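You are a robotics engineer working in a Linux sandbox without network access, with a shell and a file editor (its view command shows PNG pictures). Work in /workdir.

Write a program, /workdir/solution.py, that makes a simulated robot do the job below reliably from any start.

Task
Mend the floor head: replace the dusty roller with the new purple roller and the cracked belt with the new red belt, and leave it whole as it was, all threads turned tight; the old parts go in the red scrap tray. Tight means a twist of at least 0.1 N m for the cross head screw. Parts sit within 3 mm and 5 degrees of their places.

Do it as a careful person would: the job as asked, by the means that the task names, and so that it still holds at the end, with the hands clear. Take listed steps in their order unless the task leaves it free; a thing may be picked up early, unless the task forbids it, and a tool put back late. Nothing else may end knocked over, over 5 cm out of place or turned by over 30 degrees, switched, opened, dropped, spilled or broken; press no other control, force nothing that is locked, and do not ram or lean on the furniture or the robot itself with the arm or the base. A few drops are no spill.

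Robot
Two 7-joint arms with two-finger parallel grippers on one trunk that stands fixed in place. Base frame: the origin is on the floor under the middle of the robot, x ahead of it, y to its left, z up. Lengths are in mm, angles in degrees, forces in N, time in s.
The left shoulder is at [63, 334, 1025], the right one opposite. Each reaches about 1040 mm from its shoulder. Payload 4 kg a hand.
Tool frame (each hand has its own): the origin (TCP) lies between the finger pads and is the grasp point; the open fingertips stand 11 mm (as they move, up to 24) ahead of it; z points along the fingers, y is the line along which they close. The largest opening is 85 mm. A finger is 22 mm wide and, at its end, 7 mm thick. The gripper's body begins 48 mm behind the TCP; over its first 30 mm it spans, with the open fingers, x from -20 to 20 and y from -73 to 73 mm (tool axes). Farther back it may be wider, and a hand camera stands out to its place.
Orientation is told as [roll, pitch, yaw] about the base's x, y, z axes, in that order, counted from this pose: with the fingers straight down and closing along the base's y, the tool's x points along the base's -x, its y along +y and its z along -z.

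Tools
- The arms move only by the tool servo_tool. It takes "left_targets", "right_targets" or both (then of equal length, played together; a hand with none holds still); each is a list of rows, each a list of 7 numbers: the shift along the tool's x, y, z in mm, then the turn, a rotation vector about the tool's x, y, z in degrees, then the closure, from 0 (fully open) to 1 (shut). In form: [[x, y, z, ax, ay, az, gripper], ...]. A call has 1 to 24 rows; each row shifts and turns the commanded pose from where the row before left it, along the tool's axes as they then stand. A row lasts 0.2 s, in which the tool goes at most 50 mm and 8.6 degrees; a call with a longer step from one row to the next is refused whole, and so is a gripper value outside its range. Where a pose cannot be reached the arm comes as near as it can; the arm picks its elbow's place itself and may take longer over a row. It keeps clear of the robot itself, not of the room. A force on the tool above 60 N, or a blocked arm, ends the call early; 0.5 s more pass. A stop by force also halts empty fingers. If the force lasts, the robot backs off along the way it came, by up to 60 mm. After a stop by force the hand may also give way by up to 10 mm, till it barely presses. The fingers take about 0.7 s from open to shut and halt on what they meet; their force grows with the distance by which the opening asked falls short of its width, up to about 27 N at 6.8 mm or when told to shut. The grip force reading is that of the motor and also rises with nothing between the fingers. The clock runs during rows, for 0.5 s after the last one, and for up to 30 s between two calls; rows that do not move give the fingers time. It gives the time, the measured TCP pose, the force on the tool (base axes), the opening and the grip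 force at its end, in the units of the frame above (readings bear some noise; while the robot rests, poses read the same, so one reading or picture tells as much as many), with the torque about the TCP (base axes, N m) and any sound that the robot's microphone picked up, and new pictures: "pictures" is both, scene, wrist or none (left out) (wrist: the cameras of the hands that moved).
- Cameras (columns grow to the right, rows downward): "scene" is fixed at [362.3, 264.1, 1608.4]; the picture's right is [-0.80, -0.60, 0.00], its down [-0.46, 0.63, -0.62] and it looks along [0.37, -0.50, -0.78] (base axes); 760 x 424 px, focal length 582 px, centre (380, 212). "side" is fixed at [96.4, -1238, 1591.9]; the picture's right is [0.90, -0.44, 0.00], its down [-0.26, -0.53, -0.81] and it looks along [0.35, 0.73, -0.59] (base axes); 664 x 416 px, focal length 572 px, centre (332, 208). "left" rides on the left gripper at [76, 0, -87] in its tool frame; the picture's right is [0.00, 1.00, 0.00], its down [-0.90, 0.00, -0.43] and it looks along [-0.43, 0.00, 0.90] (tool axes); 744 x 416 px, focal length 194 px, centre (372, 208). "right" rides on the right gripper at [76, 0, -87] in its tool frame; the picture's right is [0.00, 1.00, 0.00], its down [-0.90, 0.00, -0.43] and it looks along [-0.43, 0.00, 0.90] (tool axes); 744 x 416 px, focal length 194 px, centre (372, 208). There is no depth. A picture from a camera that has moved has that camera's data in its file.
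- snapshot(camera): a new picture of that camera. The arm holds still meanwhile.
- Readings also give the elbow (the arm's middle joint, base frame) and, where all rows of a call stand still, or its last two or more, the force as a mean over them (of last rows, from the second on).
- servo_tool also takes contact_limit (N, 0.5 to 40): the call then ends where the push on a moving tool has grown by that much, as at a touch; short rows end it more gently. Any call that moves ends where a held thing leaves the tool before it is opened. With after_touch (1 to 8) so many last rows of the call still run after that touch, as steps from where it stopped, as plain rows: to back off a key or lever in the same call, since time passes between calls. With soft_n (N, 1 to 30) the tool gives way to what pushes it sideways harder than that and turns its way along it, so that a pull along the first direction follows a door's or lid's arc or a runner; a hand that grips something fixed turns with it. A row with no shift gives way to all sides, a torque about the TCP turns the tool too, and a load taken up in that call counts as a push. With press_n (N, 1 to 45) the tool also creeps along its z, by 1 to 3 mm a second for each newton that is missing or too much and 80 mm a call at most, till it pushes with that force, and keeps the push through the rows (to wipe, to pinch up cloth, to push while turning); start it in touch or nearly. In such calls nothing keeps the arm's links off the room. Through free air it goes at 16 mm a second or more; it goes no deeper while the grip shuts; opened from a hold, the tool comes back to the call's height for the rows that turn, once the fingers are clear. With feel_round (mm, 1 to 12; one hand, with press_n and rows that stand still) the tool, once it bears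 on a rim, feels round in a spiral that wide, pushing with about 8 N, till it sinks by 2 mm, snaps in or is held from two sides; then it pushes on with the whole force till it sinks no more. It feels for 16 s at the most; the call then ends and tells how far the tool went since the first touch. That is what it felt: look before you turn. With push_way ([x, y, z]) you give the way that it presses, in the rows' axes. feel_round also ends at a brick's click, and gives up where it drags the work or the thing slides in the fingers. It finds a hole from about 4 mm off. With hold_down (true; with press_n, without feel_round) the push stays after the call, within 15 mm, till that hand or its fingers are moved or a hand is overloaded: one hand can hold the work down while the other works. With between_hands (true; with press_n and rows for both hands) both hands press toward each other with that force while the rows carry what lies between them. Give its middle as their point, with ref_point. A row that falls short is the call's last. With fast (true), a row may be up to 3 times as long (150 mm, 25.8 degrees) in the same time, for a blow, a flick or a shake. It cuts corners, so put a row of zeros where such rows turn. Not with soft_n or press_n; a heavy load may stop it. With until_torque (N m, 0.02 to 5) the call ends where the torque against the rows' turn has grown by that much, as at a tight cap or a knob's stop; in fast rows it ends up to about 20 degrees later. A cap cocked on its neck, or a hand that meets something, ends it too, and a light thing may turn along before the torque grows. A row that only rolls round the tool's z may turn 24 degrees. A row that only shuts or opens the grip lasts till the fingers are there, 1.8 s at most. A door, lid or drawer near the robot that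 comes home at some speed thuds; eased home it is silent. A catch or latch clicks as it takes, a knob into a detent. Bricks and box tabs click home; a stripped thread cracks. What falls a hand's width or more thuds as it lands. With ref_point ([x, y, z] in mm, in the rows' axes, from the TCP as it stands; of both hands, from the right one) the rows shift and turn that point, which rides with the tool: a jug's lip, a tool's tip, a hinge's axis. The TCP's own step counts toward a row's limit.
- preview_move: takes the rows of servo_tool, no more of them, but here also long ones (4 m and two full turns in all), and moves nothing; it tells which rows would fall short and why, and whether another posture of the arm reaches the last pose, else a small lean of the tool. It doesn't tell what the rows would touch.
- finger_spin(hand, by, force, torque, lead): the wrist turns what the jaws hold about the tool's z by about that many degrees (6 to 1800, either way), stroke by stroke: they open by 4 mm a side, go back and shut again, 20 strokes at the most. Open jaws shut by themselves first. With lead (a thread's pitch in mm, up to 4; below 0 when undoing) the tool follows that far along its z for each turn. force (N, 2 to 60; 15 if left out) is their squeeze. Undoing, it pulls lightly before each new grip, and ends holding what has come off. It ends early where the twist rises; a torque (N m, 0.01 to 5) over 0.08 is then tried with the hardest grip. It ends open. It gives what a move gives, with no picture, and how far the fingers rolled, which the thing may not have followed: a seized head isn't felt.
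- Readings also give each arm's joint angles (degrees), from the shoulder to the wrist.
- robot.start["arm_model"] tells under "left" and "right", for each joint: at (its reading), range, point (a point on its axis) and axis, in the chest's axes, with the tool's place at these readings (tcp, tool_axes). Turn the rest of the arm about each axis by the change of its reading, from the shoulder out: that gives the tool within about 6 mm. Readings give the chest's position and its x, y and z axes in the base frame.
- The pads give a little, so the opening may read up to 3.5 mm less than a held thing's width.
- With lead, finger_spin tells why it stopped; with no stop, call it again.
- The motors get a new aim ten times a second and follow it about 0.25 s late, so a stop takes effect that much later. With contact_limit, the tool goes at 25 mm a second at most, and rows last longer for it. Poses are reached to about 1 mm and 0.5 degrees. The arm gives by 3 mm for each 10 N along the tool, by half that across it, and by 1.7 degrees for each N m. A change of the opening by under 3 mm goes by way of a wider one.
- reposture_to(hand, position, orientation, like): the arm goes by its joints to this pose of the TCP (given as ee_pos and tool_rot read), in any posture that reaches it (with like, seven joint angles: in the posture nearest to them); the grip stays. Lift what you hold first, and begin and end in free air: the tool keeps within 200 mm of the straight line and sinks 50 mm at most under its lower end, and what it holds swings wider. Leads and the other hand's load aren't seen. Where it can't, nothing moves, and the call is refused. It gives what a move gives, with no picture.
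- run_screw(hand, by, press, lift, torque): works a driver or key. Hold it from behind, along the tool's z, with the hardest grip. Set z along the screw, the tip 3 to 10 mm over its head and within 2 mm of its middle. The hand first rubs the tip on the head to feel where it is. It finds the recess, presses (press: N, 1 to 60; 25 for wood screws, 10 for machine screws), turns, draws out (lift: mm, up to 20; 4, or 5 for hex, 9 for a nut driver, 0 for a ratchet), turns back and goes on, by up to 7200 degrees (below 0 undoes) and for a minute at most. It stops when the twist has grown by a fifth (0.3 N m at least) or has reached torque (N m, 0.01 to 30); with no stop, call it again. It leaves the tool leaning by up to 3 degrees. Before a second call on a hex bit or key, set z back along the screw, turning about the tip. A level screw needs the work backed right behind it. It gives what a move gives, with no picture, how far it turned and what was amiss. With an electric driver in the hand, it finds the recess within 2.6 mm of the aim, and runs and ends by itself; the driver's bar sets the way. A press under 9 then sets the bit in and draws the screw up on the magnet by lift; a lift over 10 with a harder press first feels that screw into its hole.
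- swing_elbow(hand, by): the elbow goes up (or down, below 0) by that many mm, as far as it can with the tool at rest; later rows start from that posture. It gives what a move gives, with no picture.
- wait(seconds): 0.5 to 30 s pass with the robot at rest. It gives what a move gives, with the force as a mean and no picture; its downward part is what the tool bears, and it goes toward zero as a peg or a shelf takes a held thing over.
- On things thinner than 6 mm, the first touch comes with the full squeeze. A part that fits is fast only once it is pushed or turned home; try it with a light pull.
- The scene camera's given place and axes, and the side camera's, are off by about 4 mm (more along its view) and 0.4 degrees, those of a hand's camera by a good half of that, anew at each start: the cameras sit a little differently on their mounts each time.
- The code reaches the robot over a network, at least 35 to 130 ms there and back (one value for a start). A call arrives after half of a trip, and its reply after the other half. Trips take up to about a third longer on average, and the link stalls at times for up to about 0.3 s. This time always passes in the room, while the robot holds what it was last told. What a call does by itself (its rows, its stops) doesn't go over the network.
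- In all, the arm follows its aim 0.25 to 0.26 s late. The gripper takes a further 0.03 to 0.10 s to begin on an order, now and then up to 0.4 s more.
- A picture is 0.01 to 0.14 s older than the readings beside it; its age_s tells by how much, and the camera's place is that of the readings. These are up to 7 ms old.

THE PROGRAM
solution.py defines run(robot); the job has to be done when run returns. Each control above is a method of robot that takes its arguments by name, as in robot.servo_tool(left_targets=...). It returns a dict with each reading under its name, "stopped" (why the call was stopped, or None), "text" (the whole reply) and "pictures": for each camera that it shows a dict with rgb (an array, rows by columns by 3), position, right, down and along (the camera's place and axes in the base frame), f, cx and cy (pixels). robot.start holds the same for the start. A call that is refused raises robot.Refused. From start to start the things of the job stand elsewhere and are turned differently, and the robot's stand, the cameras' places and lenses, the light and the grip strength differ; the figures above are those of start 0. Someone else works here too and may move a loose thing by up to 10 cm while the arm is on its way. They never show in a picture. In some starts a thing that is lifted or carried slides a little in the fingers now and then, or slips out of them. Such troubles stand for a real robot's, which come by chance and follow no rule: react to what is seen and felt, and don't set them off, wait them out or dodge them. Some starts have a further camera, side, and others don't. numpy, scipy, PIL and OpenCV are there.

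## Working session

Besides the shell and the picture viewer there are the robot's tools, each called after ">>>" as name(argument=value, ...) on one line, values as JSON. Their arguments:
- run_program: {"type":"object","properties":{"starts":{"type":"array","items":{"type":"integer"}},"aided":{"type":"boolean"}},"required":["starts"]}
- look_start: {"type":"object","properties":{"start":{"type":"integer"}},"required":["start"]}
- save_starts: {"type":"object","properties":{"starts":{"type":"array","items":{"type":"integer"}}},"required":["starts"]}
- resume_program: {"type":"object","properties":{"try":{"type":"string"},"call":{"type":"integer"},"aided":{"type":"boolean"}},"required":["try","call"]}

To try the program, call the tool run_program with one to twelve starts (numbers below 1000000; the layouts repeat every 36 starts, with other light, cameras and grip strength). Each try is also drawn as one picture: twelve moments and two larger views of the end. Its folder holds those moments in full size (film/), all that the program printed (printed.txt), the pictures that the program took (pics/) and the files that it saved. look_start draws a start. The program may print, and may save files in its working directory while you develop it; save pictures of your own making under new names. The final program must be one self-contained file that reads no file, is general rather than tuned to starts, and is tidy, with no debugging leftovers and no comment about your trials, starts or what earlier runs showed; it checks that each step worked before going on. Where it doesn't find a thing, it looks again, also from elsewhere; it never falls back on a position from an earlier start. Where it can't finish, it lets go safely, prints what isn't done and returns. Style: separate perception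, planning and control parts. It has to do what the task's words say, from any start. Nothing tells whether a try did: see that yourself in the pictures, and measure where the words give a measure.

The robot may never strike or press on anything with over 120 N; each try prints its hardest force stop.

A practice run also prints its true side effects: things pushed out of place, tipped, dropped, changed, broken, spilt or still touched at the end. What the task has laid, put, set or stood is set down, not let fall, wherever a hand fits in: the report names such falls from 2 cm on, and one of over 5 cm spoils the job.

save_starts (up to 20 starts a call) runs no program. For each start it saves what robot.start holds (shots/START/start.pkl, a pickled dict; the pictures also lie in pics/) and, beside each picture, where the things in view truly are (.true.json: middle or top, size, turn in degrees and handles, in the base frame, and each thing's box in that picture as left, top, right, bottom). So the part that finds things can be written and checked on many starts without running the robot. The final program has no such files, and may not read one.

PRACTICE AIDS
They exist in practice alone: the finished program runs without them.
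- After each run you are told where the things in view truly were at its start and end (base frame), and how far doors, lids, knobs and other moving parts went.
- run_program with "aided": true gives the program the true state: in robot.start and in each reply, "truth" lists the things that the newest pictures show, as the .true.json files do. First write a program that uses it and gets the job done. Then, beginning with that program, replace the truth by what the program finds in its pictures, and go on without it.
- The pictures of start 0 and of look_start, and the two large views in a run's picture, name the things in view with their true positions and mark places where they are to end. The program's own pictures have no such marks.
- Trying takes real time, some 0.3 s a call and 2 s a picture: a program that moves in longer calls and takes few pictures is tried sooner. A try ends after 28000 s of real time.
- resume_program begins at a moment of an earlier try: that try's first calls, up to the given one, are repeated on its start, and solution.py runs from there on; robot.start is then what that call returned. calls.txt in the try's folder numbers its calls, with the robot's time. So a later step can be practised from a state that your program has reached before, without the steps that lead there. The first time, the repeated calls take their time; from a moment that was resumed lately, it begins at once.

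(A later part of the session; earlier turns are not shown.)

```bash
cd /workdir && cat src/f_job.py
```

```text
# ======================================================================================
# Handling: looking, picking up and setting down
# ======================================================================================

REST = {"left": shift(430, 400, 1050) @ turn(z=90) @ DOWN, "right": shift(500, -480, 1050) @ turn(z=20) @ DOWN}
REST_JOINTS = {"left": [8, 12, 4, 92, -1, 76, 87], "right": [10, 25, 45, 80, -18, 82, -125]}
SURVEYS = [[shift(x, y, 1010) @ turn(y=-6) @ turn(z=yaw) @ DOWN for x, y, yaw in stops] for stops in (
    ((640, -500, 5), (640, -280, 10), (620, -70, 20)),
    ((560, -30, 30), (700, -200, 20), (700, -420, 10), (560, -620, 5)))]
# Yaw, lean about x, lean about y and distance of the views that tie each camera to its hand.
CALIBRATION = {
    "right": ((10, 0, 0, 165), (90, 0, -28, 185), (180, -25, 0, 180), (180, 30, 0, 180), (270, 0, 0, 175)),
    "left": ((0, -20, -30, 200), (90, -35, 0, 180), (180, 0, -25, 190), (240, -25, -25, 205))}
MEETING = shift(-50, 180, 110)
STAGES = {"left": shift(-70, 235, 140), "right": shift(0, 136, 140)}
WAY_TO_TRAY = ((-70, -270), (10, -150), (-80, -50), (10, 60), (-70, 150))
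HOVER = 40.0
PLATE_LIFT = 11.0
ATTEMPTS = 7
TIGHT = 0.16
SCREW_SEARCH = ((0, 0), (0, 0), (1.3, 0), (-1.3, 0), (0, 1.2), (0, -1.2))
STAND_SEARCH = ((0, 0), (0, 0), (0, 1.5), (1.5, 0), (-1.5, 0), (0, -1.5), (3.5, 0), (-3.5, 0), (0, 3), (0, -3))
ROLLER_WIGGLES = ((1.0, 0), (1.5, 2), (1.5, -4), (2.0, 4), (2.5, -6), (2.5, 6))


class Handler:
    """The two hands at the bench."""

    def __init__(self, robot):
        self.link = Link(robot)
        self.left, self.right = Hand(self.link, "left"), Hand(self.link, "right")
        self.bench = None
        self.earlier_views = []

    def look(self, hand, at=None):
        """Take a picture with a hand's camera; at is a held thing that is meant to show in it."""
        blockers = []
        for each in (self.left, self.right):
            boxes = hand_boxes(each.width)[:10 if each is hand else None]
            if each.load and each.load.kind is not at:
                boxes += moved(each.load.kind.solids, each.load.grip)
            blockers += [Box(solid.pose, solid.half + 1.5) for solid in moved(boxes, each.pose)]
        return View(self.link.ask("snapshot", camera=hand.side)["pictures"][hand.side], hand, blockers)

    def travel(self, hand, goal):
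        gently = {"pace": 25, "swing": 6} if hand.load else {}
        hand.move(*self.bench.route(hand.side, hand.aim, goal, hand.body()), **gently)

    def can_travel(self, hand, goal, *further):
        """Whether a hand gets to a goal and on through further poses, with some turn of the wrist to spare."""
        route = [*self.bench.route(hand.side, hand.aim, goal, hand.body()), *further]
        return hand.reaches(*route, route[-1] @ turn(z=10), route[-1] @ turn(z=-10))

    def withdraw(self, hand):
        """Take a hand to its rest, and its arm back into the usual posture if the wrist has flipped over."""
        with suppress(FellShort):
            self.travel(hand, REST[hand.side])
        if np.abs(hand.reading("joint angles") - REST_JOINTS[hand.side]).max() > 70:
            hand.reposture(REST[hand.side], REST_JOINTS[hand.side])

    def survey(self, stops):
        views = []
        for stop in stops:
            self.right.move(raised("right", self.right.aim, stop[2, 3]), stop,
                            opening=None if self.right.load else FULL_OPENING)
            views.append(self.look(self.right))
        return views

    def look_down_on(self, points):
        hand, views = self.right, []
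        for point in points:
            self.travel(hand, self.bench.vantage(point, hand.body() + hand_boxes(FULL_OPENING)))
            hand.spread(FULL_OPENING)
            views.append(self.look(hand))
        return views

    def look_at(self, pose, all_round=False):
        """Look at a place from two sides, or from four."""
        asides = [(0, y, 0) for y in sorted((-55, 55), key=lambda y: abs(pose[1, 3] + y - self.right.aim[1, 3]))]
        if all_round:
            asides = [(0, 80, 0), (-80, 0, 0), (0, -80, 0), (110, 0, 0)]
        return self.look_down_on(place(pose) + asides)

    def look_for_changes(self):
        """Take the pictures of the way to the tray once more."""
        hand, views = self.right, []
        for earlier in self.earlier_views:
            self.travel(hand, earlier.tool)
            hand.spread(FULL_OPENING)
            views.append(self.look(hand))
            views[-1].compare(earlier, self.bench.table + HEAD_HEIGHT / 2)
        return views

    def spot(self, kind, views):
        """Note where the views show a thing; tell whether they do."""
        bench = self.bench
        found = locate(views, kind, bench.table, bench.screens(kind), bench.pose(kind), kind.name in bench.fallen)
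        if found is not None:
            self.bench.note(kind, found)
        return found is not None

    def find(self, kind):
        """Look for a thing where it was last seen, then over the whole bench, then from elsewhere."""
        def look_closely():
            views = self.look_at(self.bench.pose(kind), all_round=kind is BELT or kind.name in self.bench.fallen)
            if kind is BELT:
                self.bench.map_table(views, place(self.bench.pose(kind)), 90)
            return self.spot(kind, views)

        last = self.bench.pose(kind)
        if kind.colour == "changed":
            seen = self.spot(kind, self.look_for_changes())
        else:
            seen = last is not None and look_closely() or any(self.spot(kind, self.survey(stops)) for stops in SURVEYS)
            if seen and (last is None or apart(last, self.bench.pose(kind))[0] > 80):
                look_closely()
        if not seen:
            raise Setback(f"the {kind.name} is not to be seen")
        return self.bench.pose(kind)

    def has_moved(self, kind):
        """Whether the right hand, now that it has come near, sees a thing no longer where it was."""
        bench = self.bench
        return not still_there(self.look(self.right), kind, bench.pose(kind), bench.table, bench.solids(kind))

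    def take(self, kind, grasps):
        """Shut the right hand on a thing that was just found."""
        hand, pose = self.right, self.bench.pose(kind)
        for grasp in self.bench.ranked(kind, pose, grasps(pose))[:60]:
            target = pose @ grasp.tool
            start, *way_in = (eased("right", target @ shift(z=-back)) for back in (75, 45, 28, 0))
            if hand.reaches(start, target):
                break
        else:
            raise Setback(f"the {kind.name} is out of reach")
        hand.spread(grasp.opening)
        self.travel(hand, start)
        if kind.name not in self.bench.fallen and self.has_moved(kind):
            raise Setback(f"the {kind.name} is no longer where it was")
        if hand.home_in(*way_in, pace=5, touch=3):
            short = apart(hand.pose, target)[0]
            hand.move(hand.aim @ shift(z=-1), settle=0)
            if short > (12 if kind is PLATE else 9):
                self.bench.failed_grasps.append(target)
                raise Setback(f"something is in the way of the {kind.name}")
        self.bench.failed_grasps.append(target)
        hand.grip(kind, pose, grasp.width)
        self.bench.failed_grasps.pop()
        x, _, z = place(inv(target) @ hand.pose)
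        hand.load_pose = hand.pose @ inv(grasp.tool @ canted(-grasp.cant) @ shift(x, 0, z))
        self.bench.forget(kind)

    def lift(self, hand, height):
        start = hand.aim
        if hand.shove(z=height, pace=4, touch=12):
            name = hand.load.kind.name
            hand.move(start, pace=3, touch=15)
            self.let_go(hand)
            raise Stuck(f"the {name} is stuck")

    def gauge(self, holder, watcher=None):
        """Measure how a hand's load sits in its fingers."""
        kind = holder.load.kind
        found = in_fingers(self.look(watcher or holder, kind), holder)
        if found.share < 0.35:
            raise Setback(f"the {kind.name} does not sit right in the fingers")
        holder.load_pose = found.pose

    def let_go(self, hand, gap=14, back=45):
        """Open the fingers and draw them back from their load."""
        self.bench.note(hand.load.kind, hand.load_pose)
        hand.release(hand.width + gap)
        hand.move(eased(hand.side, hand.aim @ shift(z=-back)), pace=12)

    def set_down_here(self, hand):
        hand.shove(z=self.bench.table - hand.pose[2, 3], pace=2.5, touch=2)
        self.let_go(hand)

    def set_down(self, pose, gap, insist):
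        """Lower the right hand's load till it stands and let go; tell whether there was a clear place under it."""
        hand, target, kind = self.right, self.right.holding_at(pose), self.right.load.kind
        self.travel(hand, shift(z=HOVER) @ target)
        touched = hand.move(shift(z=-10 - 30 * insist) @ target, pace=3, touch=2)
        as_planned = abs(hand.pose[2, 3] - target[2, 3]) < 15
        if not (touched and (as_planned or insist)):
            hand.shove(z=30)
            return False
        self.let_go(hand, gap)
        if not as_planned:
            self.bench.fallen.add(kind.name)
        return True

    def within_reach(self, poses):
        """Those of the first few poses to which the right hand can bring its load."""
        hand = self.right
        return (pose for pose in itertools.islice(poses, 40) if self.can_travel(hand, hand.holding_at(pose)))

    def set_down_at_one_of(self, poses, gap=14):
        """If the load touches down out of turn at a second place too, it only sits askew in the fingers."""
        refused = []
        elsewhere = (pose for pose in poses if all(np.hypot(*apart(pose, other)) > 50 for other in refused))
        for pose in self.within_reach(elsewhere):
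            if self.set_down(pose, gap, insist=bool(refused)):
                return
            refused.append(pose)
        raise Setback(f"there is no room for the {self.right.load.kind.name}")

    def park(self):
        """Leave the right hand's load on the table, after a look at what lies there. The plate stays on the head."""
        kind, grip, _ = self.right.load
        if kind is PLATE:
            self.set_down_here(self.right)
            return
        for other in self.bench.beside_head():
            self.spot(other, self.look_at(self.bench.pose(other)))
        self.set_down_at_one_of(self.bench.parking(kind, grip))

    def pick_up(self, kind, grasps, height):
        """Find a thing and lift it with the right hand, unless that holds it already."""
        if not self.right.load:
            self.find(kind)
            self.take(kind, grasps)
            self.lift(self.right, height)

    def recover(self):
        """After a setback: note what was lost and free empty hands."""
        self.link.act("wait", seconds=1)
        for hand in (self.left, self.right):
            if hand.lost_load:
                self.bench.note_fall(hand.load.kind, hand.load_pose)
                hand.load = None
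            if not hand.load and apart(hand.aim, REST[hand.side])[0] > 20:
                hand.release(hand.width + 8 * (hand.closure == 1))
                with suppress(Setback):
                    hand.move(eased(hand.side, hand.aim @ shift(z=-50)), pace=5, touch=15)
        if not self.left.load and self.bench:
            self.withdraw(self.left)


# ======================================================================================
# The job
# ======================================================================================

class Job(Handler):
    """The steps of the repair. Each one can be begun anew after a setback."""

    def __init__(self, robot):
        super().__init__(robot)
        self.driver_home = None
        self.driving_in = False
        self.tight = [True] * len(SCREW_HEADS)
        self.old_roller_places = itertools.cycle((ROLLER_SEAT, ROLLER_PERCH))

    def calibrate(self, hand, head, views=()):
        """Look at the head from several sides and fit it together with the camera's mount."""
        views, focus = list(views), apply(head, (-5, 68, 4))
        for yaw, lean_x, lean_y, reach in CALIBRATION[hand.side]:
            tool = (shift(*focus) @ turn(lean_x, lean_y) @ turn(z=yaw) @ DOWN
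                    @ shift(*-CAMERA_ON_HAND) @ shift(z=-reach))
            if not overreach(hand.side, tool):
                self.travel(hand, tool)
                views.append(self.look(hand))
        found = fit(views, HEAD, head, (20, 20, 20, 0, 0, 5), calibrate=True)
        if found.share < 0.6:
            raise Setback("the pictures of the floor head do not agree")
        return found.pose

    def size_up(self):
        """Find the head and the things about it, and tie both cameras to it."""
        for hand in (self.left, self.right):
            hand.reposture(REST[hand.side], REST_JOINTS[hand.side])
        views = []
        for stops in SURVEYS:
            views += self.survey(stops)
            found = search(views, HEAD, range(610, 860, 25))
            if convincing(found):
                break
        else:
            raise Setback("the floor head is not to be seen")
        self.bench = Bench(found.pose)
        self.spot(DRIVER, views)
        self.bench = Bench(self.calibrate(self.right, found.pose, views))
        self.bench.map_table(views, place(self.bench.head), np.inf)
        self.bench.note(PLATE, self.bench.head @ PLATE_SEAT)
        self.bench.note(COVER, self.bench.head @ COVER_SEAT)
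        for kind in (DRIVER, TRAY, ROLLER, BELT):
            self.spot(kind, views)
        if self.bench.pose(DRIVER) is None:
            self.find(DRIVER)
        self.bench.fixtures += moved([DRIVER_STAND], self.bench.pose(DRIVER))
        self.withdraw(self.right)
        fix = shift(*(place(self.bench.head) - place(self.calibrate(self.left, self.bench.head))))
        self.left.base_fix, self.left.aim = fix @ self.left.base_fix, fix @ self.left.aim
        self.withdraw(self.left)

    def make_room(self):
        """Lay the new belt aside if it lies where the sole plate is to rest."""
        if not self.right.load:
            self.find(BELT)
            if not self.bench.plate_would_bar_belt():
                return
            self.take(BELT, belt_grasps)
            self.lift(self.right, 45)
        self.park()

    # ---- screws

    def take_driver(self):
        if not self.right.load:
            self.find(DRIVER)
            self.take(DRIVER, driver_grasps)
            if self.driver_home is None:
                self.driver_home = self.right.load_pose
            self.lift(self.right, 90)

    def driver_at(self, point):
        """The tool pose that holds the driver upright with its tip at a point of the head's frame."""
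        return self.right.holding_at(self.bench.head @ shift(*(point - DRIVER_TIP)))

    def gauge_driver(self):
        """Measure how the driver sits in the fingers, again if it has swung; its bit shows best over the cover."""
< truncated lines 322-518 >
...f.bench.head, self.bench.pose(kind)
        if not self.bench.in_channel(pose):
            self.take(kind, roller_grasps)
            return
        end = max(apply(inv(head) @ pose, ROLLER_MIDDLE + [(0, -105, 0), (0, 105, 0)]), key=lambda point: point[1])
        pulley, lifted = (head @ shift(*point) @ turn(x=-35) @ turn(z=90) @ DOWN @ shift(z=-16)
                          for point in (end, (-38, end[1] - 4, 34)))
        middle = head @ shift(-38.5, 13, 7) @ turn(x=14)
        hold = middle @ turn(z=90) @ DOWN @ shift(z=-18)
        right.spread(45)
        self.travel(right, shift(y=-40) @ hold @ shift(z=-80))
        left.spread(42)
        self.travel(left, pulley @ shift(z=-60))
        left.home_in(pulley @ shift(z=-30), pulley, pace=4, touch=5)
        left.grip(kind, pose, 31)
        try:
            if left.move(shift(z=12) @ left.aim, lifted, pace=3, touch=25):
                raise Setback(f"the {kind.name} is jammed")
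            right.move(hold @ shift(z=-60))
            right.home_in(hold @ shift(z=-30), hold, pace=4, touch=5)
            right.grip(kind, middle @ shift(y=end[1] - 131), ROLLER_WIDTH)
            self.bench.forget(kind)
        except Setback:
            right.move(hold @ shift(z=-60), opening=45)
            left.move(pulley, pace=3, touch=10)
            raise
        finally:
            left.release(45)
        left.move(left.aim @ shift(z=-70), pace=15)
        self.withdraw(left)

    def scrap_roller(self):
        """A roller that has fallen back into the head hardly shows as a change; the fingers feel for its pulley."""
        if not self.right.load:
            if OLD_ROLLER.name not in self.bench.fallen:
                self.eye_way_to_tray()
            if not (OLD_ROLLER.name in self.bench.fallen and self.spot(OLD_ROLLER, self.look_for_changes())):
                self.bench.note(OLD_ROLLER, self.bench.head @ next(self.old_roller_places))
            if self.bench.in_tray(OLD_ROLLER):
                return
            self.take_roller(OLD_ROLLER)
            self.lift(self.right, 50)
        self.scrap(-18)

    # ---- putting together

    def off_seat(self, kind, seat):
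        """How a part is seen to sit, as its pose in the frame of its place."""
        target = self.bench.head @ seat
        others = [solid for other, pose in self.bench.things.values()
                  if other.name not in (kind.name, ROLLER.name, BELT.name) for solid in moved(other.solids, pose)]
        found = fit(self.look_at(target), kind, target, (5, 5, 0, 0, 0, 3), others)
        note("seated", kind.name, place(inv(target) @ found.pose), rotvec(inv(target) @ found.pose), found[1:], _tru(kind))
        if not convincing(found):
            raise Setback(f"the {kind.name} is not to be seen in its place")
        return inv(target) @ found.pose

    def press_home(self, kind, seat, spots):
        """Press on spots of a part with shut fingers and check that they lie as low as they should."""
        hand, target = self.right, self.bench.head @ seat
        hand.spread(0)
        for force in (5, 15):
            heights = []
            for spot in spots:
                top = target @ shift(*spot) @ turn(z=90) @ DOWN @ shift(z=-FINGERTIP)
                hand.move(shift(z=40) @ top)
                hand.move(shift(z=-8) @ top, pace=4, touch=force)
                heights.append(hand.pose[2, 3] - top[2, 3])
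                hand.move(shift(z=40) @ top, settle=0)
            note("press heights", kind.name, np.array(heights))
            if max(np.abs(heights)) < 2.5:
                return
        raise Setback(f"the {kind.name} is not down in its place")

    def fetch_roller(self):
        """Get the new roller into the right hand with its square ends level; each new grip lessens its roll."""
        hand = self.right
        for _ in range(4):
            if not hand.load:
                self.find(ROLLER)
                self.take_roller(ROLLER)
                self.lift(hand, 45)
            self.gauge(hand)
            level, roll = unrolled(DOWN @ hand.load.grip)
            hand.load_pose = hand.pose @ DOWN @ level @ turn(y=np.clip(roll, -20, 20))
            if fit_for_slots(hand.load.grip):
                return
            self.park()
        raise Setback("the new roller does not sit right in the fingers")

    def fit_roller(self):
        """Wiggle the roller's ends into their slots till the fingers meet the housing; it slides down from there."""
        hand, seat = self.right, self.bench.head @ ROLLER_SEAT

        def sunk():
            return hand.load_pose[2, 3] < seat[2, 3] + 24.5

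        self.fetch_roller()
        self.travel(hand, hand.holding_at(shift(z=60) @ seat))
        self.fetch_roller()
        hand.move(hand.holding_at(shift(z=50) @ seat), pace=8, swing=3)
        hand.home_in(*(hand.holding_at(seat @ shift(0, 0.3, height)) for height in (42, 34, 16)), pace=2, touch=1.5)
        for radius, roll in ROLLER_WIGGLES:
            if not sunk():
                height = hand.load_pose[2, 3] - seat[2, 3]
                ring = [seat @ shift(radius * np.cos(angle), radius * np.sin(angle), height) @ turn(y=roll)
                        for angle in np.radians(range(0, 400, 40))]
                hand.push((0, 0, -1), 2.5, hand.path(tuple(map(hand.holding_at, ring)), 5, 5), soft_n=3)
                note("roller wiggle", place(inv(seat) @ hand.load_pose))
        hand.press(4, 8, soft_n=1)
        note("roller", place(inv(seat) @ hand.load_pose))
        if not sunk():
            hand.shove(z=25, pace=5)
            raise Setback("the new roller's ends missed their slots")
        self.let_go(hand, gap=3.3)
        self.bench.fallen.add(ROLLER.name)
        self.press_home(ROLLER, ROLLER_SEAT, [(0, y, ROLLER_WIDTH / 2) for y in (-62, 62)])
        self.bench.note(ROLLER, seat)

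    def gauge_belt(self, holder):
        """A pinched belt shows its loop to its own hand's camera, one held by its faces only to the other hand's."""
        watcher, side = (self.left, 1) if holder is self.right else (self.right, -1)
        self.withdraw(watcher)
        self.travel(holder, self.bench.head @ STAGES[holder.side] @ turn(z=180) @ DOWN)
        if holder.pinching:
            self.gauge(holder)
            return
        watcher.spread(40)
        self.travel(watcher, shift(*place(holder.load_pose)) @ attitude(self.bench.head) @ shift(50, 83 * side, -25)
                    @ turn(x=-55 * side) @ DOWN)
        self.gauge(holder, watcher)
        self.withdraw(watcher)

    def pass_belt(self, giver, taker, tools):
        """The taker shuts on the belt's faces in one of some tool poses, told in the belt's frame."""
        belt, giving_hand = giver.load_pose, moved(hand_boxes(giver.width + 12), giver.pose)
        for tool in self.bench.meetings([belt @ tool for tool in tools], giving_hand):
            if self.can_travel(taker, tool @ shift(z=-90), tool):
                break
        else:
            raise Setback("the hands cannot meet to pass the new belt")
        taker.spread(28)
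        self.travel(taker, tool @ shift(z=-90))
        taker.move(tool @ shift(z=-45))
        if taker.home_in(tool, pace=5, touch=3):
            raise Setback("the fingers ran into the new belt")
        taker.grip(BELT, belt, BELT_WIDTH)
        giver.release(giver.width + 12)
        giver.move(giver.aim @ shift(z=-30), giver.aim @ shift(z=-130), pace=20)

    def hand_belt_over(self):
        """The left hand takes the belt by the end that sticks out of the right hand."""
        grip = self.right.load.grip
        holds = belt_end_holds(1 if apply(inv(grip), (0, 0, 20))[0] < -5 else -1)
        yaw = 270 - heading(DOWN @ grip @ holds[0], axis=2)
        self.travel(self.right, self.bench.head @ MEETING @ turn(x=45) @ turn(z=yaw) @ DOWN)
        self.pass_belt(self.right, self.left, holds)

    def take_belt_back(self):
        """The right hand takes the belt by its middle, as it must to push it onto the pulleys."""
        left = self.left
        self.gauge_belt(left)
        yaw = 90 if left.load.grip[2, 0] < 0 else -90
        offer = left.holding_at(self.bench.head @ MEETING @ shift(y=30) @ turn(x=55) @ turn(z=yaw))
        offers = (offer @ turn(z=roll) for roll in (0, -20, 20, -40, 40))
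        self.travel(left, next((tool for tool in offers if self.can_travel(left, tool)), offer))
        self.pass_belt(left, self.right, [shift(8, 0, -9.5) @ turn(z=180) @ DOWN @ shift(z=-FINGERTIP)])

    def fetch_belt(self, above):
        """Get the new belt into the right hand in a measured grip that suits the pulleys."""
        hand = self.right
        if not self.left.load:
            self.pick_up(BELT, belt_grasps, 45)
        for _ in range(3):
            if self.left.load:
                self.take_belt_back()
            self.gauge_belt(hand)
            if hand.load.grip[2, 2] > 0 and not hand.pinching:
                hand.load_pose = hand.load_pose @ turn(x=180)
            if fit_for_pulleys(hand.load.grip) and hand.reaches(hand.holding_at(above)):
                return
            self.hand_belt_over()
        raise Setback("the new belt does not sit right in the fingers")

    def nudge_belt_home(self):
        """Till the belt is seen in its place, push on both its ends with shut fingertips."""
        hand, seat = self.right, self.bench.head @ BELT_SEAT
        fingers = turn(y=-18) @ turn(x=-35) @ turn(z=180) @ DOWN @ shift(0, -7, -FINGERTIP)
        depths = [1, 2, 3]
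        while not in_place(self.off_seat(BELT, BELT_SEAT)):
            if not depths:
                raise Setback("the new belt is not in its place")
            gaps = 14, 7, -depths.pop(0)
            hand.spread(0)
            for x in (-51, 51, -51):
                beside, *way_in = (seat @ shift(x, BELT_WIDTH / 2 + gap) @ fingers for gap in gaps)
                self.travel(hand, shift(z=45) @ beside)
                hand.home_in(beside, *way_in, pace=3, touch=3)
                hand.move(beside, shift(z=45) @ beside, pace=8)

    def fit_belt(self):
        """Lower the belt beside its pulleys and push it sideways onto them."""
        hand, seat = self.right, self.bench.head @ BELT_SEAT
        above, outward = seat @ shift(0, 17, 45), seat[:3, 1]
        self.fetch_belt(above)
        self.travel(hand, hand.holding_at(above))
        hand.move(hand.holding_at(seat @ shift(y=17)), pace=4, touch=4)
        hand.home_in(*(hand.holding_at(seat @ shift(0, y, 1)) for y in (15, 12.5, 5)), pace=1.5, touch=2)
        hand.push(-outward, 4, [hand.aim] * 4, feel_round=4)
        note("belt", place(inv(seat) @ hand.load_pose), rotvec(inv(seat) @ hand.load_pose))
        out = (inv(seat) @ hand.load_pose)[1, 3]
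        if out > 2.5:
            hand.shove(*outward * (17 - out), pace=3)
            hand.shove(z=45, pace=5)
            raise Setback("the new belt does not go onto its pulleys")
        self.bench.note(BELT, hand.load_pose)
        hand.release(13.5)
        hand.shove(*outward * 2)
        hand.shove(z=50, pace=4)
        self.nudge_belt_home()

    def settle(self, seat, way_down, spots):
        """Let the held part find its place under a light, yielding push, and check that it has."""
        hand, target, kind = self.right, self.bench.head @ seat, self.right.load.kind
        self.gauge(hand)
        tools = [hand.holding_at(target @ shift(0, y, z)) for y, z in way_down]
        hand.move(tools[0], swing=3)
        hand.home_in(*tools[1:], pace=3, touch=3)
        hand.press(8, 10, soft_n=1)
        note("put", place(inv(target) @ hand.load_pose))
        if hand.load_pose[2, 3] > target[2, 3] + 6:
            hand.shove(z=tools[0][2, 3] - hand.pose[2, 3], pace=4)
            raise Setback(f"the {kind.name} did not go down into its place")
        self.let_go(hand)
        self.press_home(kind, seat, spots)
        if not in_place(self.off_seat(kind, seat)):
            raise Setback(f"the {kind.name} is not in its place")
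        self.bench.note(kind, target)

    def put_on_cover(self):
        self.fetch_cover(30)
        self.travel(self.right, self.right.holding_at(self.bench.head @ COVER_SEAT @ shift(0, 3.5, 60)))
        way_down = (3.5, 55), (3.5, 48), (3.5, 18), (0, 15), (0, 12), (0, -2)
        self.settle(COVER_SEAT, way_down, ((-50, 0, 2.5), (50, 0, 2.5)))

    def put_on_plate(self):
        self.carry_plate(PLATE_SEAT)
        self.settle(PLATE_SEAT, ((0, PLATE_LIFT), (0, 9), (0, 7), (0, -2)), ((0, -50, 5), (0, 50, 5)))

    def steps(self):
        return [
            ("find the floor head", self.size_up),
            ("make room behind it", self.make_room),
            ("undo the screws", lambda: self.turn_screws(inward=False)),
            ("take off the sole plate", self.take_off_plate),
            ("take off the belt cover", self.take_off_cover),
            ("scrap the cracked belt", self.scrap_belt),
            ("scrap the dusty roller", self.scrap_roller),
            ("fit the new roller", self.fit_roller),
            ("fit the new belt", self.fit_belt),
            ("put the belt cover back", self.put_on_cover),
            ("put the sole plate back", self.put_on_plate),
            ("tighten the screws", lambda: self.turn_screws(inward=True)),
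            ("put the screwdriver back", self.return_driver),
            ("take the hands clear", lambda: self.withdraw(self.right))]

    # ---- setbacks

    def lay_aside(self):
        """Put down what the right hand holds, so that it can be gripped afresh."""
        self.return_driver()
        if self.right.holds(PLATE, COVER, ROLLER, BELT):
            self.park()

    def attempt(self, step, attempts=ATTEMPTS):
        """Try a step till it works; if it never does, return the last setback."""
        trouble = None
        for count in range(attempts):
            try:
                if count:
                    self.recover()
                if count % 3 == 2:
                    self.lay_aside()
                step()
                return None
            except Setback as setback:
                trouble = setback
        return trouble

    def leave_off(self):
        """Empty both hands and take them clear."""
        if self.left.holds(BELT) and not self.right.load:
            self.take_belt_back()
        self.return_driver()
        if self.right.load:
            self.park()
        for hand in (self.left, self.right):
            if hand.load:
                self.set_down_here(hand)
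            self.withdraw(hand)


def run(robot):
    job = Job(robot)
    steps_left = job.steps()
    while steps_left:
        trouble = job.attempt(steps_left[0][1])
        if trouble:
            if job.bench:
                job.attempt(job.leave_off, attempts=2)
            print(f"Stopped because {trouble}. Not done: {'; '.join(name for name, _ in steps_left)}.")
            return
        steps_left.pop(0)
    print("The floor head is mended.")
```

```bash
cd /workdir && cat src/a_head.py src/e_control.py
```

```text
"""Mend the floor head: swap its roller and belt, close it and turn its screws tight.

Parts of this file: geometry, shapes of the things, perception, planning, control, the job.
Lengths are in mm, angles in degrees, forces in N. Poses are 4 x 4 matrices in the base frame.
"""
import functools
import itertools
from collections import namedtuple
from contextlib import suppress

import cv2
import numpy as np
from numpy.linalg import inv, norm
from scipy import ndimage
from scipy.spatial import cKDTree
from scipy.spatial.transform import Rotation


# ======================================================================================
# Geometry
# ======================================================================================

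def shift(x=0.0, y=0.0, z=0.0):
    pose = np.eye(4)
    pose[:3, 3] = x, y, z
    return pose


def turn(x=0.0, y=0.0, z=0.0):
    """The turn by a rotation vector."""
    pose = np.eye(4)
    pose[:3, :3] = cv2.Rodrigues(np.radians([float(x), float(y), float(z)]))[0]
    return pose


def nudge(six):
    return shift(*six[:3]) @ turn(*six[3:])


def place(pose):
    return pose[:3, 3].copy()


def attitude(pose):
    return shift(*-place(pose)) @ pose


def rotvec(pose):
    return Rotation.from_matrix(pose[:3, :3]).as_rotvec(degrees=True)


def heading(pose, axis=0):
    return np.degrees(np.arctan2(pose[1, axis], pose[0, axis]))


def apply(pose, points):
    return np.asarray(points, float) @ pose[:3, :3].T + pose[:3, 3]


def apart(a, b):
    """The distance and the angle between two poses."""
    return norm(place(a) - place(b)), norm(rotvec(inv(a) @ b))


DOWN = turn(y=180)
WRIST_SEAM = -25.0


def lean_and_yaw(pose):
    """Split a tool attitude into a level rotation vector and a yaw that never crosses the wrist's stop."""
    axis = np.cross([0, 0, -1], pose[:3, 2])
    lean = axis / max(norm(axis), 1e-9) * np.degrees(np.arctan2(norm(axis), -pose[2, 2]))
    yaw = heading(turn(*-lean) @ attitude(pose) @ DOWN)
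    return lean, (yaw - WRIST_SEAM) % 360 + WRIST_SEAM


def between(a, b, share):
    """The tool pose at a share of the way from a to b."""
    (lean_a, yaw_a), (lean_b, yaw_b) = lean_and_yaw(a), lean_and_yaw(b)
    return (shift(*(place(a) + share * (place(b) - place(a)))) @ turn(*(lean_a + share * (lean_b - lean_a)))
            @ turn(z=yaw_a + share * (yaw_b - yaw_a)) @ DOWN)


def steps(a, b, length, angle):
    """Tool poses from a (left out) to b, no more than a length and an angle apart."""
    (lean_a, yaw_a), (lean_b, yaw_b) = lean_and_yaw(a), lean_and_yaw(b)
    swing = norm(lean_b - lean_a) + abs(yaw_b - yaw_a)
    count = max(1, int(np.ceil(max(apart(a, b)[0] / length, swing / angle))))
    return [between(a, b, (i + 1) / count) for i in range(count)]


# ======================================================================================
# Control
# ======================================================================================

# grip is the held thing's pose in the tool frame.
Load = namedtuple("Load", "kind grip width")


class Setback(Exception):
    """A step did not work; it may be tried again."""


class Stuck(Setback):
    """A gripped thing does not come away."""


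class FellShort(Setback):
    """An arm has not got to a pose."""


class Link:
    """The robot with its newest readings."""

    def __init__(self, robot):
        self.robot = robot
        self.reply = robot.start

    def ask(self, control, **arguments):
        try:
            return getattr(self.robot, control)(**arguments)
        except self.robot.Refused as refusal:
            raise Setback(f"the robot refused a call ({refusal})") from None

    def act(self, control, **arguments):
        self.reply = self.ask(control, **arguments)
        return self.reply


class Hand:
    """One arm. Its rows are relative to the commanded pose, so that pose is tracked as the aim."""

    def __init__(self, link, side):
        self.link, self.side = link, side
        self.mount_fix, self.base_fix = np.eye(4), np.eye(4)
        self.aim = self.pose
        self.closure = 1 - min(self.width, FULL_OPENING) / FULL_OPENING
        self.load = None
        self.strained = False

    def reading(self, name):
        return np.array(self.link.reply[f"{self.side}_{name}"], float)

    @property
    def pose(self):
        roll, pitch, yaw = self.reading("tool_rot")
        return self.base_fix @ shift(*self.reading("ee_pos")) @ turn(z=yaw) @ turn(y=pitch) @ turn(x=roll) @ DOWN

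    @property
    def width(self):
        return max(float(self.reading("gripper_width")), 0.0)

    @property
    def load_pose(self):
        return self.pose @ self.load.grip

    @load_pose.setter
    def load_pose(self, pose):
        self.load = self.load._replace(grip=inv(self.pose) @ pose)

    @property
    def lost_load(self):
        return self.load is not None and self.width < 0.5 * self.load.width

    @property
    def pinching(self):
        """Whether the fingers hold a belt by the edge, with its loop facing the hand."""
        return self.holds(BELT) and abs(self.load.grip[2, 1]) > 0.7

    def holds(self, *kinds):
        return self.load is not None and any(self.load.kind is kind for kind in kinds)

    def body(self):
        """The hand and its load as boxes in the tool frame."""
        return hand_boxes(self.width) + (moved(self.load.kind.solids, self.load.grip) if self.load else [])

    def holding_at(self, pose):
        """The tool pose that brings the load to a pose."""
        return pose @ inv(self.load.grip)

    def rows(self, poses):
        moves = [inv(a) @ b for a, b in zip([self.aim] + poses, poses)]
        return {f"{self.side}_targets": [[*map(float, place(move)), *map(float, rotvec(move)), float(self.closure)]
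                                         for move in moves]}

    def path(self, targets, pace, swing):
        legs = [steps(a, b, pace, swing) for a, b in zip((self.aim,) + targets, targets) if max(apart(a, b)) > 0.01]
        return list(itertools.chain(*legs)) or [targets[-1]]

    def reaches(self, *targets):
        preview = self.link.ask("preview_move", **self.rows(self.path(targets, 250, 45)))
        return "every row is in reach" in preview["text"]

    def play(self, poses, **options):
        """Run up to 24 rows; tell whether they were ended early."""
        start = self.aim
        reply = self.link.act("servo_tool", **self.rows(poses), **options)
        stopped, text = bool(reply["stopped"]), reply["text"]
        if "on the row's line" in text:
            line = [pose for a, b in zip([start] + poses, poses) for pose in [a] + steps(a, b, 0.2, 0.2)]
            self.aim = min(line, key=lambda pose: np.hypot(*apart(pose, self.pose)))
        elif stopped or "out of reach" in text or "press_n" in options:
            self.aim, self.strained = self.pose, "press_n" in options
        elif self.strained:
            self.aim, self.strained = self.pose, False
        else:
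            self.aim = poses[-1]
        if self.load and ("left the tool" in text or self.lost_load):
            raise Setback(f"the {self.load.kind.name} slipped out of the fingers")
        if "out of reach" in text:
            raise FellShort(f"the {self.side} arm fell short of a pose")
        if stopped and not options:
            raise Setback(f"the {self.side} arm was stopped ({reply['stopped']})")
        return stopped

    def move(self, *targets, pace=40.0, swing=8.0, touch=None, opening=None, settle=2):
        """Go through poses at a pace in mm a row; with touch (N), stop at a contact and tell whether there was one."""
        if opening is not None:
            self.closure = 1 - opening / FULL_OPENING
        poses = self.path(targets, pace, swing)
        poses += [poses[-1]] * settle
        options = {"contact_limit": touch} if touch else {}
        return any(self.play(poses[i:i + 24], **options) for i in range(0, len(poses), 24))

    def shove(self, x=0.0, y=0.0, z=0.0, **options):
        """Move along the base's axes."""
        return self.move(shift(x, y, z) @ self.aim, **options)

    def home_in(self, *targets, point=(0.0, 0.0, FINGERTIP), **options):
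        """Go through poses one by one, each time taking out what a point of the tool has missed its place by."""
        for target in targets:
            self.aim = shift(*(apply(self.pose, point) - apply(self.aim, point))) @ self.aim
            if self.move(target, settle=1, **options):
                return True
        return False

    def push(self, way, force, poses, **options):
        """Keep up a push in a direction while going through poses."""
        return self.play(poses, press_n=force, push_way=[*map(float, self.aim[:3, :3].T @ way)], **options)

    def press(self, force, rows, swivel=0.0, **options):
        """Push down for some rows, each of which may turn the tool about the vertical."""
        poses = [shift(*place(self.aim)) @ turn(z=swivel * (row + 1)) @ attitude(self.aim) for row in range(rows)]
        return self.push((0, 0, -1), force, poses, **options)

    def reposture(self, pose, joints):
        """Go by the joints to an upright pose, in the posture nearest to some joint angles."""
        self.link.act("reposture_to", hand=self.side, position=[*map(float, place(pose))],
                      orientation=[0.0, 0.0, float(heading(pose @ DOWN))], like=joints)
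        self.aim = self.pose

    def grip(self, kind, pose, width):
        """Shut the fingers on a thing of a known width."""
        self.move(self.aim, opening=0, settle=1)
        if not -min(3.5, width / 2) < self.width - width < 3.5:
            raise Setback(f"the fingers missed the {kind.name}")
        self.load = Load(kind, inv(self.pose) @ pose, self.width)

    def spread(self, opening):
        """Set the opening of empty fingers."""
        if not self.load and abs(self.width - min(opening, FULL_OPENING)) > 1:
            self.move(self.aim, opening=min(opening, FULL_OPENING), settle=0)

    def release(self, opening):
        self.load = None
        self.spread(opening)
```

```bash
cd /workdir && sed -n 318,520p src/f_job.py; grep -n "" runs/078_start104/log.txt | grep -n -i "sink\|TIP\|SETBACK\|stand" | tail -30
```

```text
        return self.right.holding_at(self.bench.head @ shift(*(point - DRIVER_TIP)))

    def gauge_driver(self):
        """Measure how the driver sits in the fingers, again if it has swung; its bit shows best over the cover."""
        hand = self.right
        for x in (-62, -62, -35, -62, -90, -62):
            self.travel(hand, self.driver_at(apply(COVER_SEAT, (x, -2.5, 22))))
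            before, pose = hand.load_pose, driver_in_fingers(self.look(hand, DRIVER), hand.load_pose)
            if pose is not None:
                hand.load_pose = pose
                if apart(before, pose)[1] < 3:
                    return
        raise Setback("the screwdriver's bit is not to be seen")

    def push_way_bar(self):
        """The left fingertips push the bar's green end in while the right hand holds the driver out to them."""
        self.gauge_driver()
        driver = self.bench.head @ shift(-65, 118, 216) @ turn(z=80)
        self.travel(self.right, self.right.holding_at(driver))
        bar = shift(*apply(self.right.load_pose, DRIVER_BAR)) @ attitude(driver)
        far, near, home = (bar @ shift(x=gap) @ turn(y=75) @ DOWN @ shift(z=-FINGERTIP) for gap in (130, 40, 5))
        self.left.move(far, near, opening=0)
        self.left.move(home, pace=2, touch=4, settle=0)
        self.driving_in = "click" in self.link.reply["text"]
        self.left.move(far, REST["left"])
        if not self.driving_in:
            raise Setback("the driver's way bar did not click over")

    def set_bit(self, point):
        """Lower the bit onto a screw's head."""
        self.gauge_driver()
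        above, *way_down = (self.driver_at(point + (0, 0, height)) for height in (14, 8, 3, -9))
        self.travel(self.right, above)
        self.right.home_in(*way_down, point=apply(self.right.load.grip, DRIVER_TIP), pace=2, touch=2)

    def bit_height(self):
        """The height of the bit's tip over the top of a tight screw."""
        return apply(inv(self.bench.head) @ self.right.load_pose, DRIVER_TIP)[2] - SCREW_HEADS[0, 2]

    def undo_screw(self, point, again):
        """Pressing runs the driver; a screw that comes out raises the bit. Tell whether the screw is loose."""
        self.set_bit(point)
        heights = []
        while len(heights) < 3 or heights[-1] - heights[-2] > 0.4:
            self.right.press(10, 7)
            heights.append(self.bit_height())
        note("heights", np.array(heights))
        return heights[-1] - min(heights) > 2 or again and heights[-1] > 0.6

    def tighten_screw(self, point):
        """Run the screw in till the twist rises, which a slow turn of the hand watches for. Tell whether it did."""
        self.set_bit(point + (0, 0, 5))
        heights = [self.bit_height()]
        for rows in (8, 8, 24, 12):
            twisted = self.right.press(10, rows, swivel=-0.2, until_torque=TIGHT)
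            heights.append(self.bit_height())
            note("heights", np.array(heights), twisted)
            if twisted and heights[-1] < 0.5:
                return True
            if len(heights) > 2 and heights[-2] - heights[-1] < 0.5 and not twisted:
                break
        return False

    def turn_screws(self, inward):
        self.take_driver()
        if inward and not self.driving_in:
            self.push_way_bar()
        for number, point in enumerate(SCREW_HEADS):
            for attempt, offset in enumerate(SCREW_SEARCH):
                if self.tight[number] != inward:
                    aim = point + (*offset, 0)
                    self.tight[number] = self.tighten_screw(aim) if inward else not self.undo_screw(aim, attempt > 0)
                    self.right.shove(z=24, pace=6)
            if self.tight[number] != inward:
                raise Setback("a screw does not turn")

    def sink_driver(self, x, y):
        """Lower the bit into the stand's hole, giving way wherever it binds; tell whether it went all the way in."""
        hand = self.right
        self.gauge_driver()
        target = hand.holding_at(self.driver_home @ shift(x, y))
        self.travel(hand, shift(z=85) @ target)
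        hand.home_in(*(shift(z=height) @ target for height in (76, 69, 58, 46)),
                     point=apply(hand.load.grip, DRIVER_TIP), pace=3, touch=3)
        heights = [50, hand.pose[2, 3] - target[2, 3]]
        while 4 < heights[-1] < heights[-2] - 0.5:
            hand.move(shift(z=-2 - heights[-1]) @ hand.pose, pace=4, touch=2 * len(heights) + 1)
            heights.append(hand.pose[2, 3] - target[2, 3])
        note("sink", np.array(heights))
        return heights[-1] < 10

    def return_driver(self):
        hand = self.right
        if not hand.holds(DRIVER):
            return
        for offset in STAND_SEARCH:
            if self.sink_driver(*offset):
                self.let_go(hand, gap=30, back=70)
                self.withdraw(hand)
                return
            hand.shove(z=self.driver_home[2, 3] + 85 - hand.load_pose[2, 3], pace=8)
        raise Setback("the screwdriver does not go into its stand")

    # ---- taking apart

    def carry_plate(self, goal):
        """Bring the plate over a place. Its screws ride loose in it, so it is kept level and just clear of the head."""
        hand, head = self.right, self.bench.head
        if not hand.load:
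            self.find(PLATE)
            self.take(PLATE, plate_grasps)
            hand.load_pose = shift(z=hand.pose[2, 3] - PLATE_HOLD - hand.load_pose[2, 3]) @ hand.load_pose
        self.lift(hand, head[2, 3] + PLATE_LIFT - hand.load_pose[2, 3])
        way = (head @ shift(z=PLATE_LIFT - stop[2, 3]) @ stop for stop in (shift(10, -18) @ PLATE_SEAT, goal))
        if hand.move(*map(hand.holding_at, way), pace=5, touch=4):
            self.park()
            raise Setback("the sole plate caught on something")

    def take_off_plate(self):
        """Rest the plate on the back of the head. If it does not come away, the screws are undone once more."""
        if any(self.tight):
            self.turn_screws(inward=False)
        self.return_driver()
        try:
            self.carry_plate(PLATE_REST)
        except Stuck:
            self.tight = [True] * len(SCREW_HEADS)
            raise
        self.park()

    def fetch_cover(self, height):
        """Lift the cover by its handle. One that has fallen over is first stood up, a turn at a time."""
        for _ in range(4):
            self.pick_up(COVER, cover_grasps, height)
            if self.right.load.grip[2, 2] < -0.8:
                return
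            self.park()
            if self.bench.pose(COVER)[2, 2] < 0.8:
                self.bench.fallen.add(COVER.name)
        raise Setback("the belt cover does not stand up")

    def take_off_cover(self):
        self.fetch_cover(55)
        self.park()

    def eye_way_to_tray(self):
        """See where the tray is, and keep the pictures: an old part that falls on the way will show against them."""
        self.earlier_views = self.look_down_on(apply(self.bench.head, [(x, y, 0) for x, y in WAY_TO_TRAY]))
        if not self.spot(TRAY, self.earlier_views[:2]):
            self.find(TRAY)

    def scrap(self, aside):
        """Lay the right hand's load in the tray, after a last look from above it."""
        hand, (kind, grip, _) = self.right, self.right.load

        def places():
            return self.bench.tray_places(kind, grip, aside, hand.load_pose)

        for pose in itertools.islice(self.within_reach(places()), 1):
            self.travel(hand, shift(z=HOVER) @ hand.holding_at(pose))
        if self.has_moved(TRAY):
            note("TRAY MOVED")
            self.find(TRAY)
        self.set_down_at_one_of(places(), gap=7)
        if kind.name in self.bench.fallen:
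            raise Setback(f"the {kind.name} may not lie in the tray")

    def pull_off_belt(self):
        """Hook a fingertip into the narrow gap behind the old belt, pinch the belt and pull it off its pulleys."""
        hand, head = self.right, self.bench.head

        def fingertip_at(y, z, lean=0):
            return head @ shift(1, y, z) @ turn(x=-lean) @ shift(0, 8, FINGERTIP) @ turn(z=180) @ DOWN

        hand.spread(16)
        self.travel(hand, fingertip_at(112, 35, 25))
        hand.home_in(fingertip_at(112, 12, 25))
        hand.move(fingertip_at(112, -12, 25), pace=3, touch=4)
        hand.move(fingertip_at(116, -12, 25), fingertip_at(116, -12), pace=2, swing=3, touch=15)
        hand.move(fingertip_at(116, -33), pace=3, touch=15)
        hand.move(fingertip_at(114, -33), opening=0)
        hand.grip(OLD_BELT, head @ shift(y=3) @ BELT_SEAT, BELT_WIDTH)
        hand.move(fingertip_at(128, -33), pace=2, touch=15)

    def scrap_belt(self):
        hand = self.right
        if not hand.load:
            if OLD_BELT.name in self.bench.fallen:
                self.find(OLD_BELT)
                if self.bench.in_tray(OLD_BELT):
                    return
                self.take(OLD_BELT, belt_grasps)
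            else:
                self.eye_way_to_tray()
                self.pull_off_belt()
            self.lift(hand, 50)
        self.scrap(26)

    def take_roller(self, kind):
        """No fingers fit beside a roller in the head: the left hand raises it by its pulley for the right one."""
        left, right, head, pose = self.left, self.right, self.bench.head, self.bench.pose(kind)
        if not self.bench.in_channel(pose):
            self.take(kind, roller_grasps)
122:122:sink [50.  44.3 -1. ]
161:161:SETBACK the belt cover slipped out of the fingers
428:428:TIP [ 627.4 -145.4  798.5] [ 0.2 -1.8  0. ] | T 
437:437:TIP [ 628.8 -150.4  796.3] [-0.2 -2.3 -0.2] | T 
451:451:TIP [ 618.9 -146.8  802.3] [ 0.1  1.5 -0.1] | T 
465:465:TIP [ 619.  -146.2  801.6] [0.1 0.9 0.3] | T 
479:479:TIP [ 619.1 -146.3  802. ] [-0.3  0.8  0.2] | T 
494:494:TIP [ 624.4 -145.   799.7] [ 0.4 -0.   0.3] | T 
500:500:sink [50. 53.]
504:504:TIP [ 622.9 -146.8  802.7] [0.2 0.  0.2] | T 
510:510:sink [50.  53.3]
514:514:TIP [ 619.6 -145.4  801.5] [0.2 0.2 0.2] | T 
520:520:sink [50.  53.2]
524:524:TIP [ 621.1 -145.6  798.8] [0.1 0.  0.2] | T 
530:530:sink [50.  57.7]
534:534:TIP [ 623.4 -146.   800.9] [ 0.2 -0.1  0.2] | T 
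540:540:sink [50.  53.3]
544:544:TIP [ 622.1 -145.1  799.6] [0.2 0.2 0.1] | T 
550:550:sink [50.  53.8]
554:554:TIP [ 623.3 -145.5  799.7] [0.2 0.2 0.2] | T 
559:559:sink [50.  68.6]
563:563:TIP [ 627.1 -145.   796.8] [ 0.1 -2.4  0.1] | T 
568:568:sink [50.  63.2]
572:572:TIP [ 620.5 -148.1  802.6] [0.2 0.4 0.3] | T 
577:577:sink [50.  63.4]
581:581:TIP [ 624.8 -146.3  799.7] [ 0.4 -1.1  0.2] | T 
587:587:sink [50.  53.6]
589:589:SETBACK the screwdriver does not go into its stand
594:594:TIP [ 621.2 -146.1  801.4] [0.3 0.3 0.3] | T 
601:601:sink [50.  45.9 -0.3]
```

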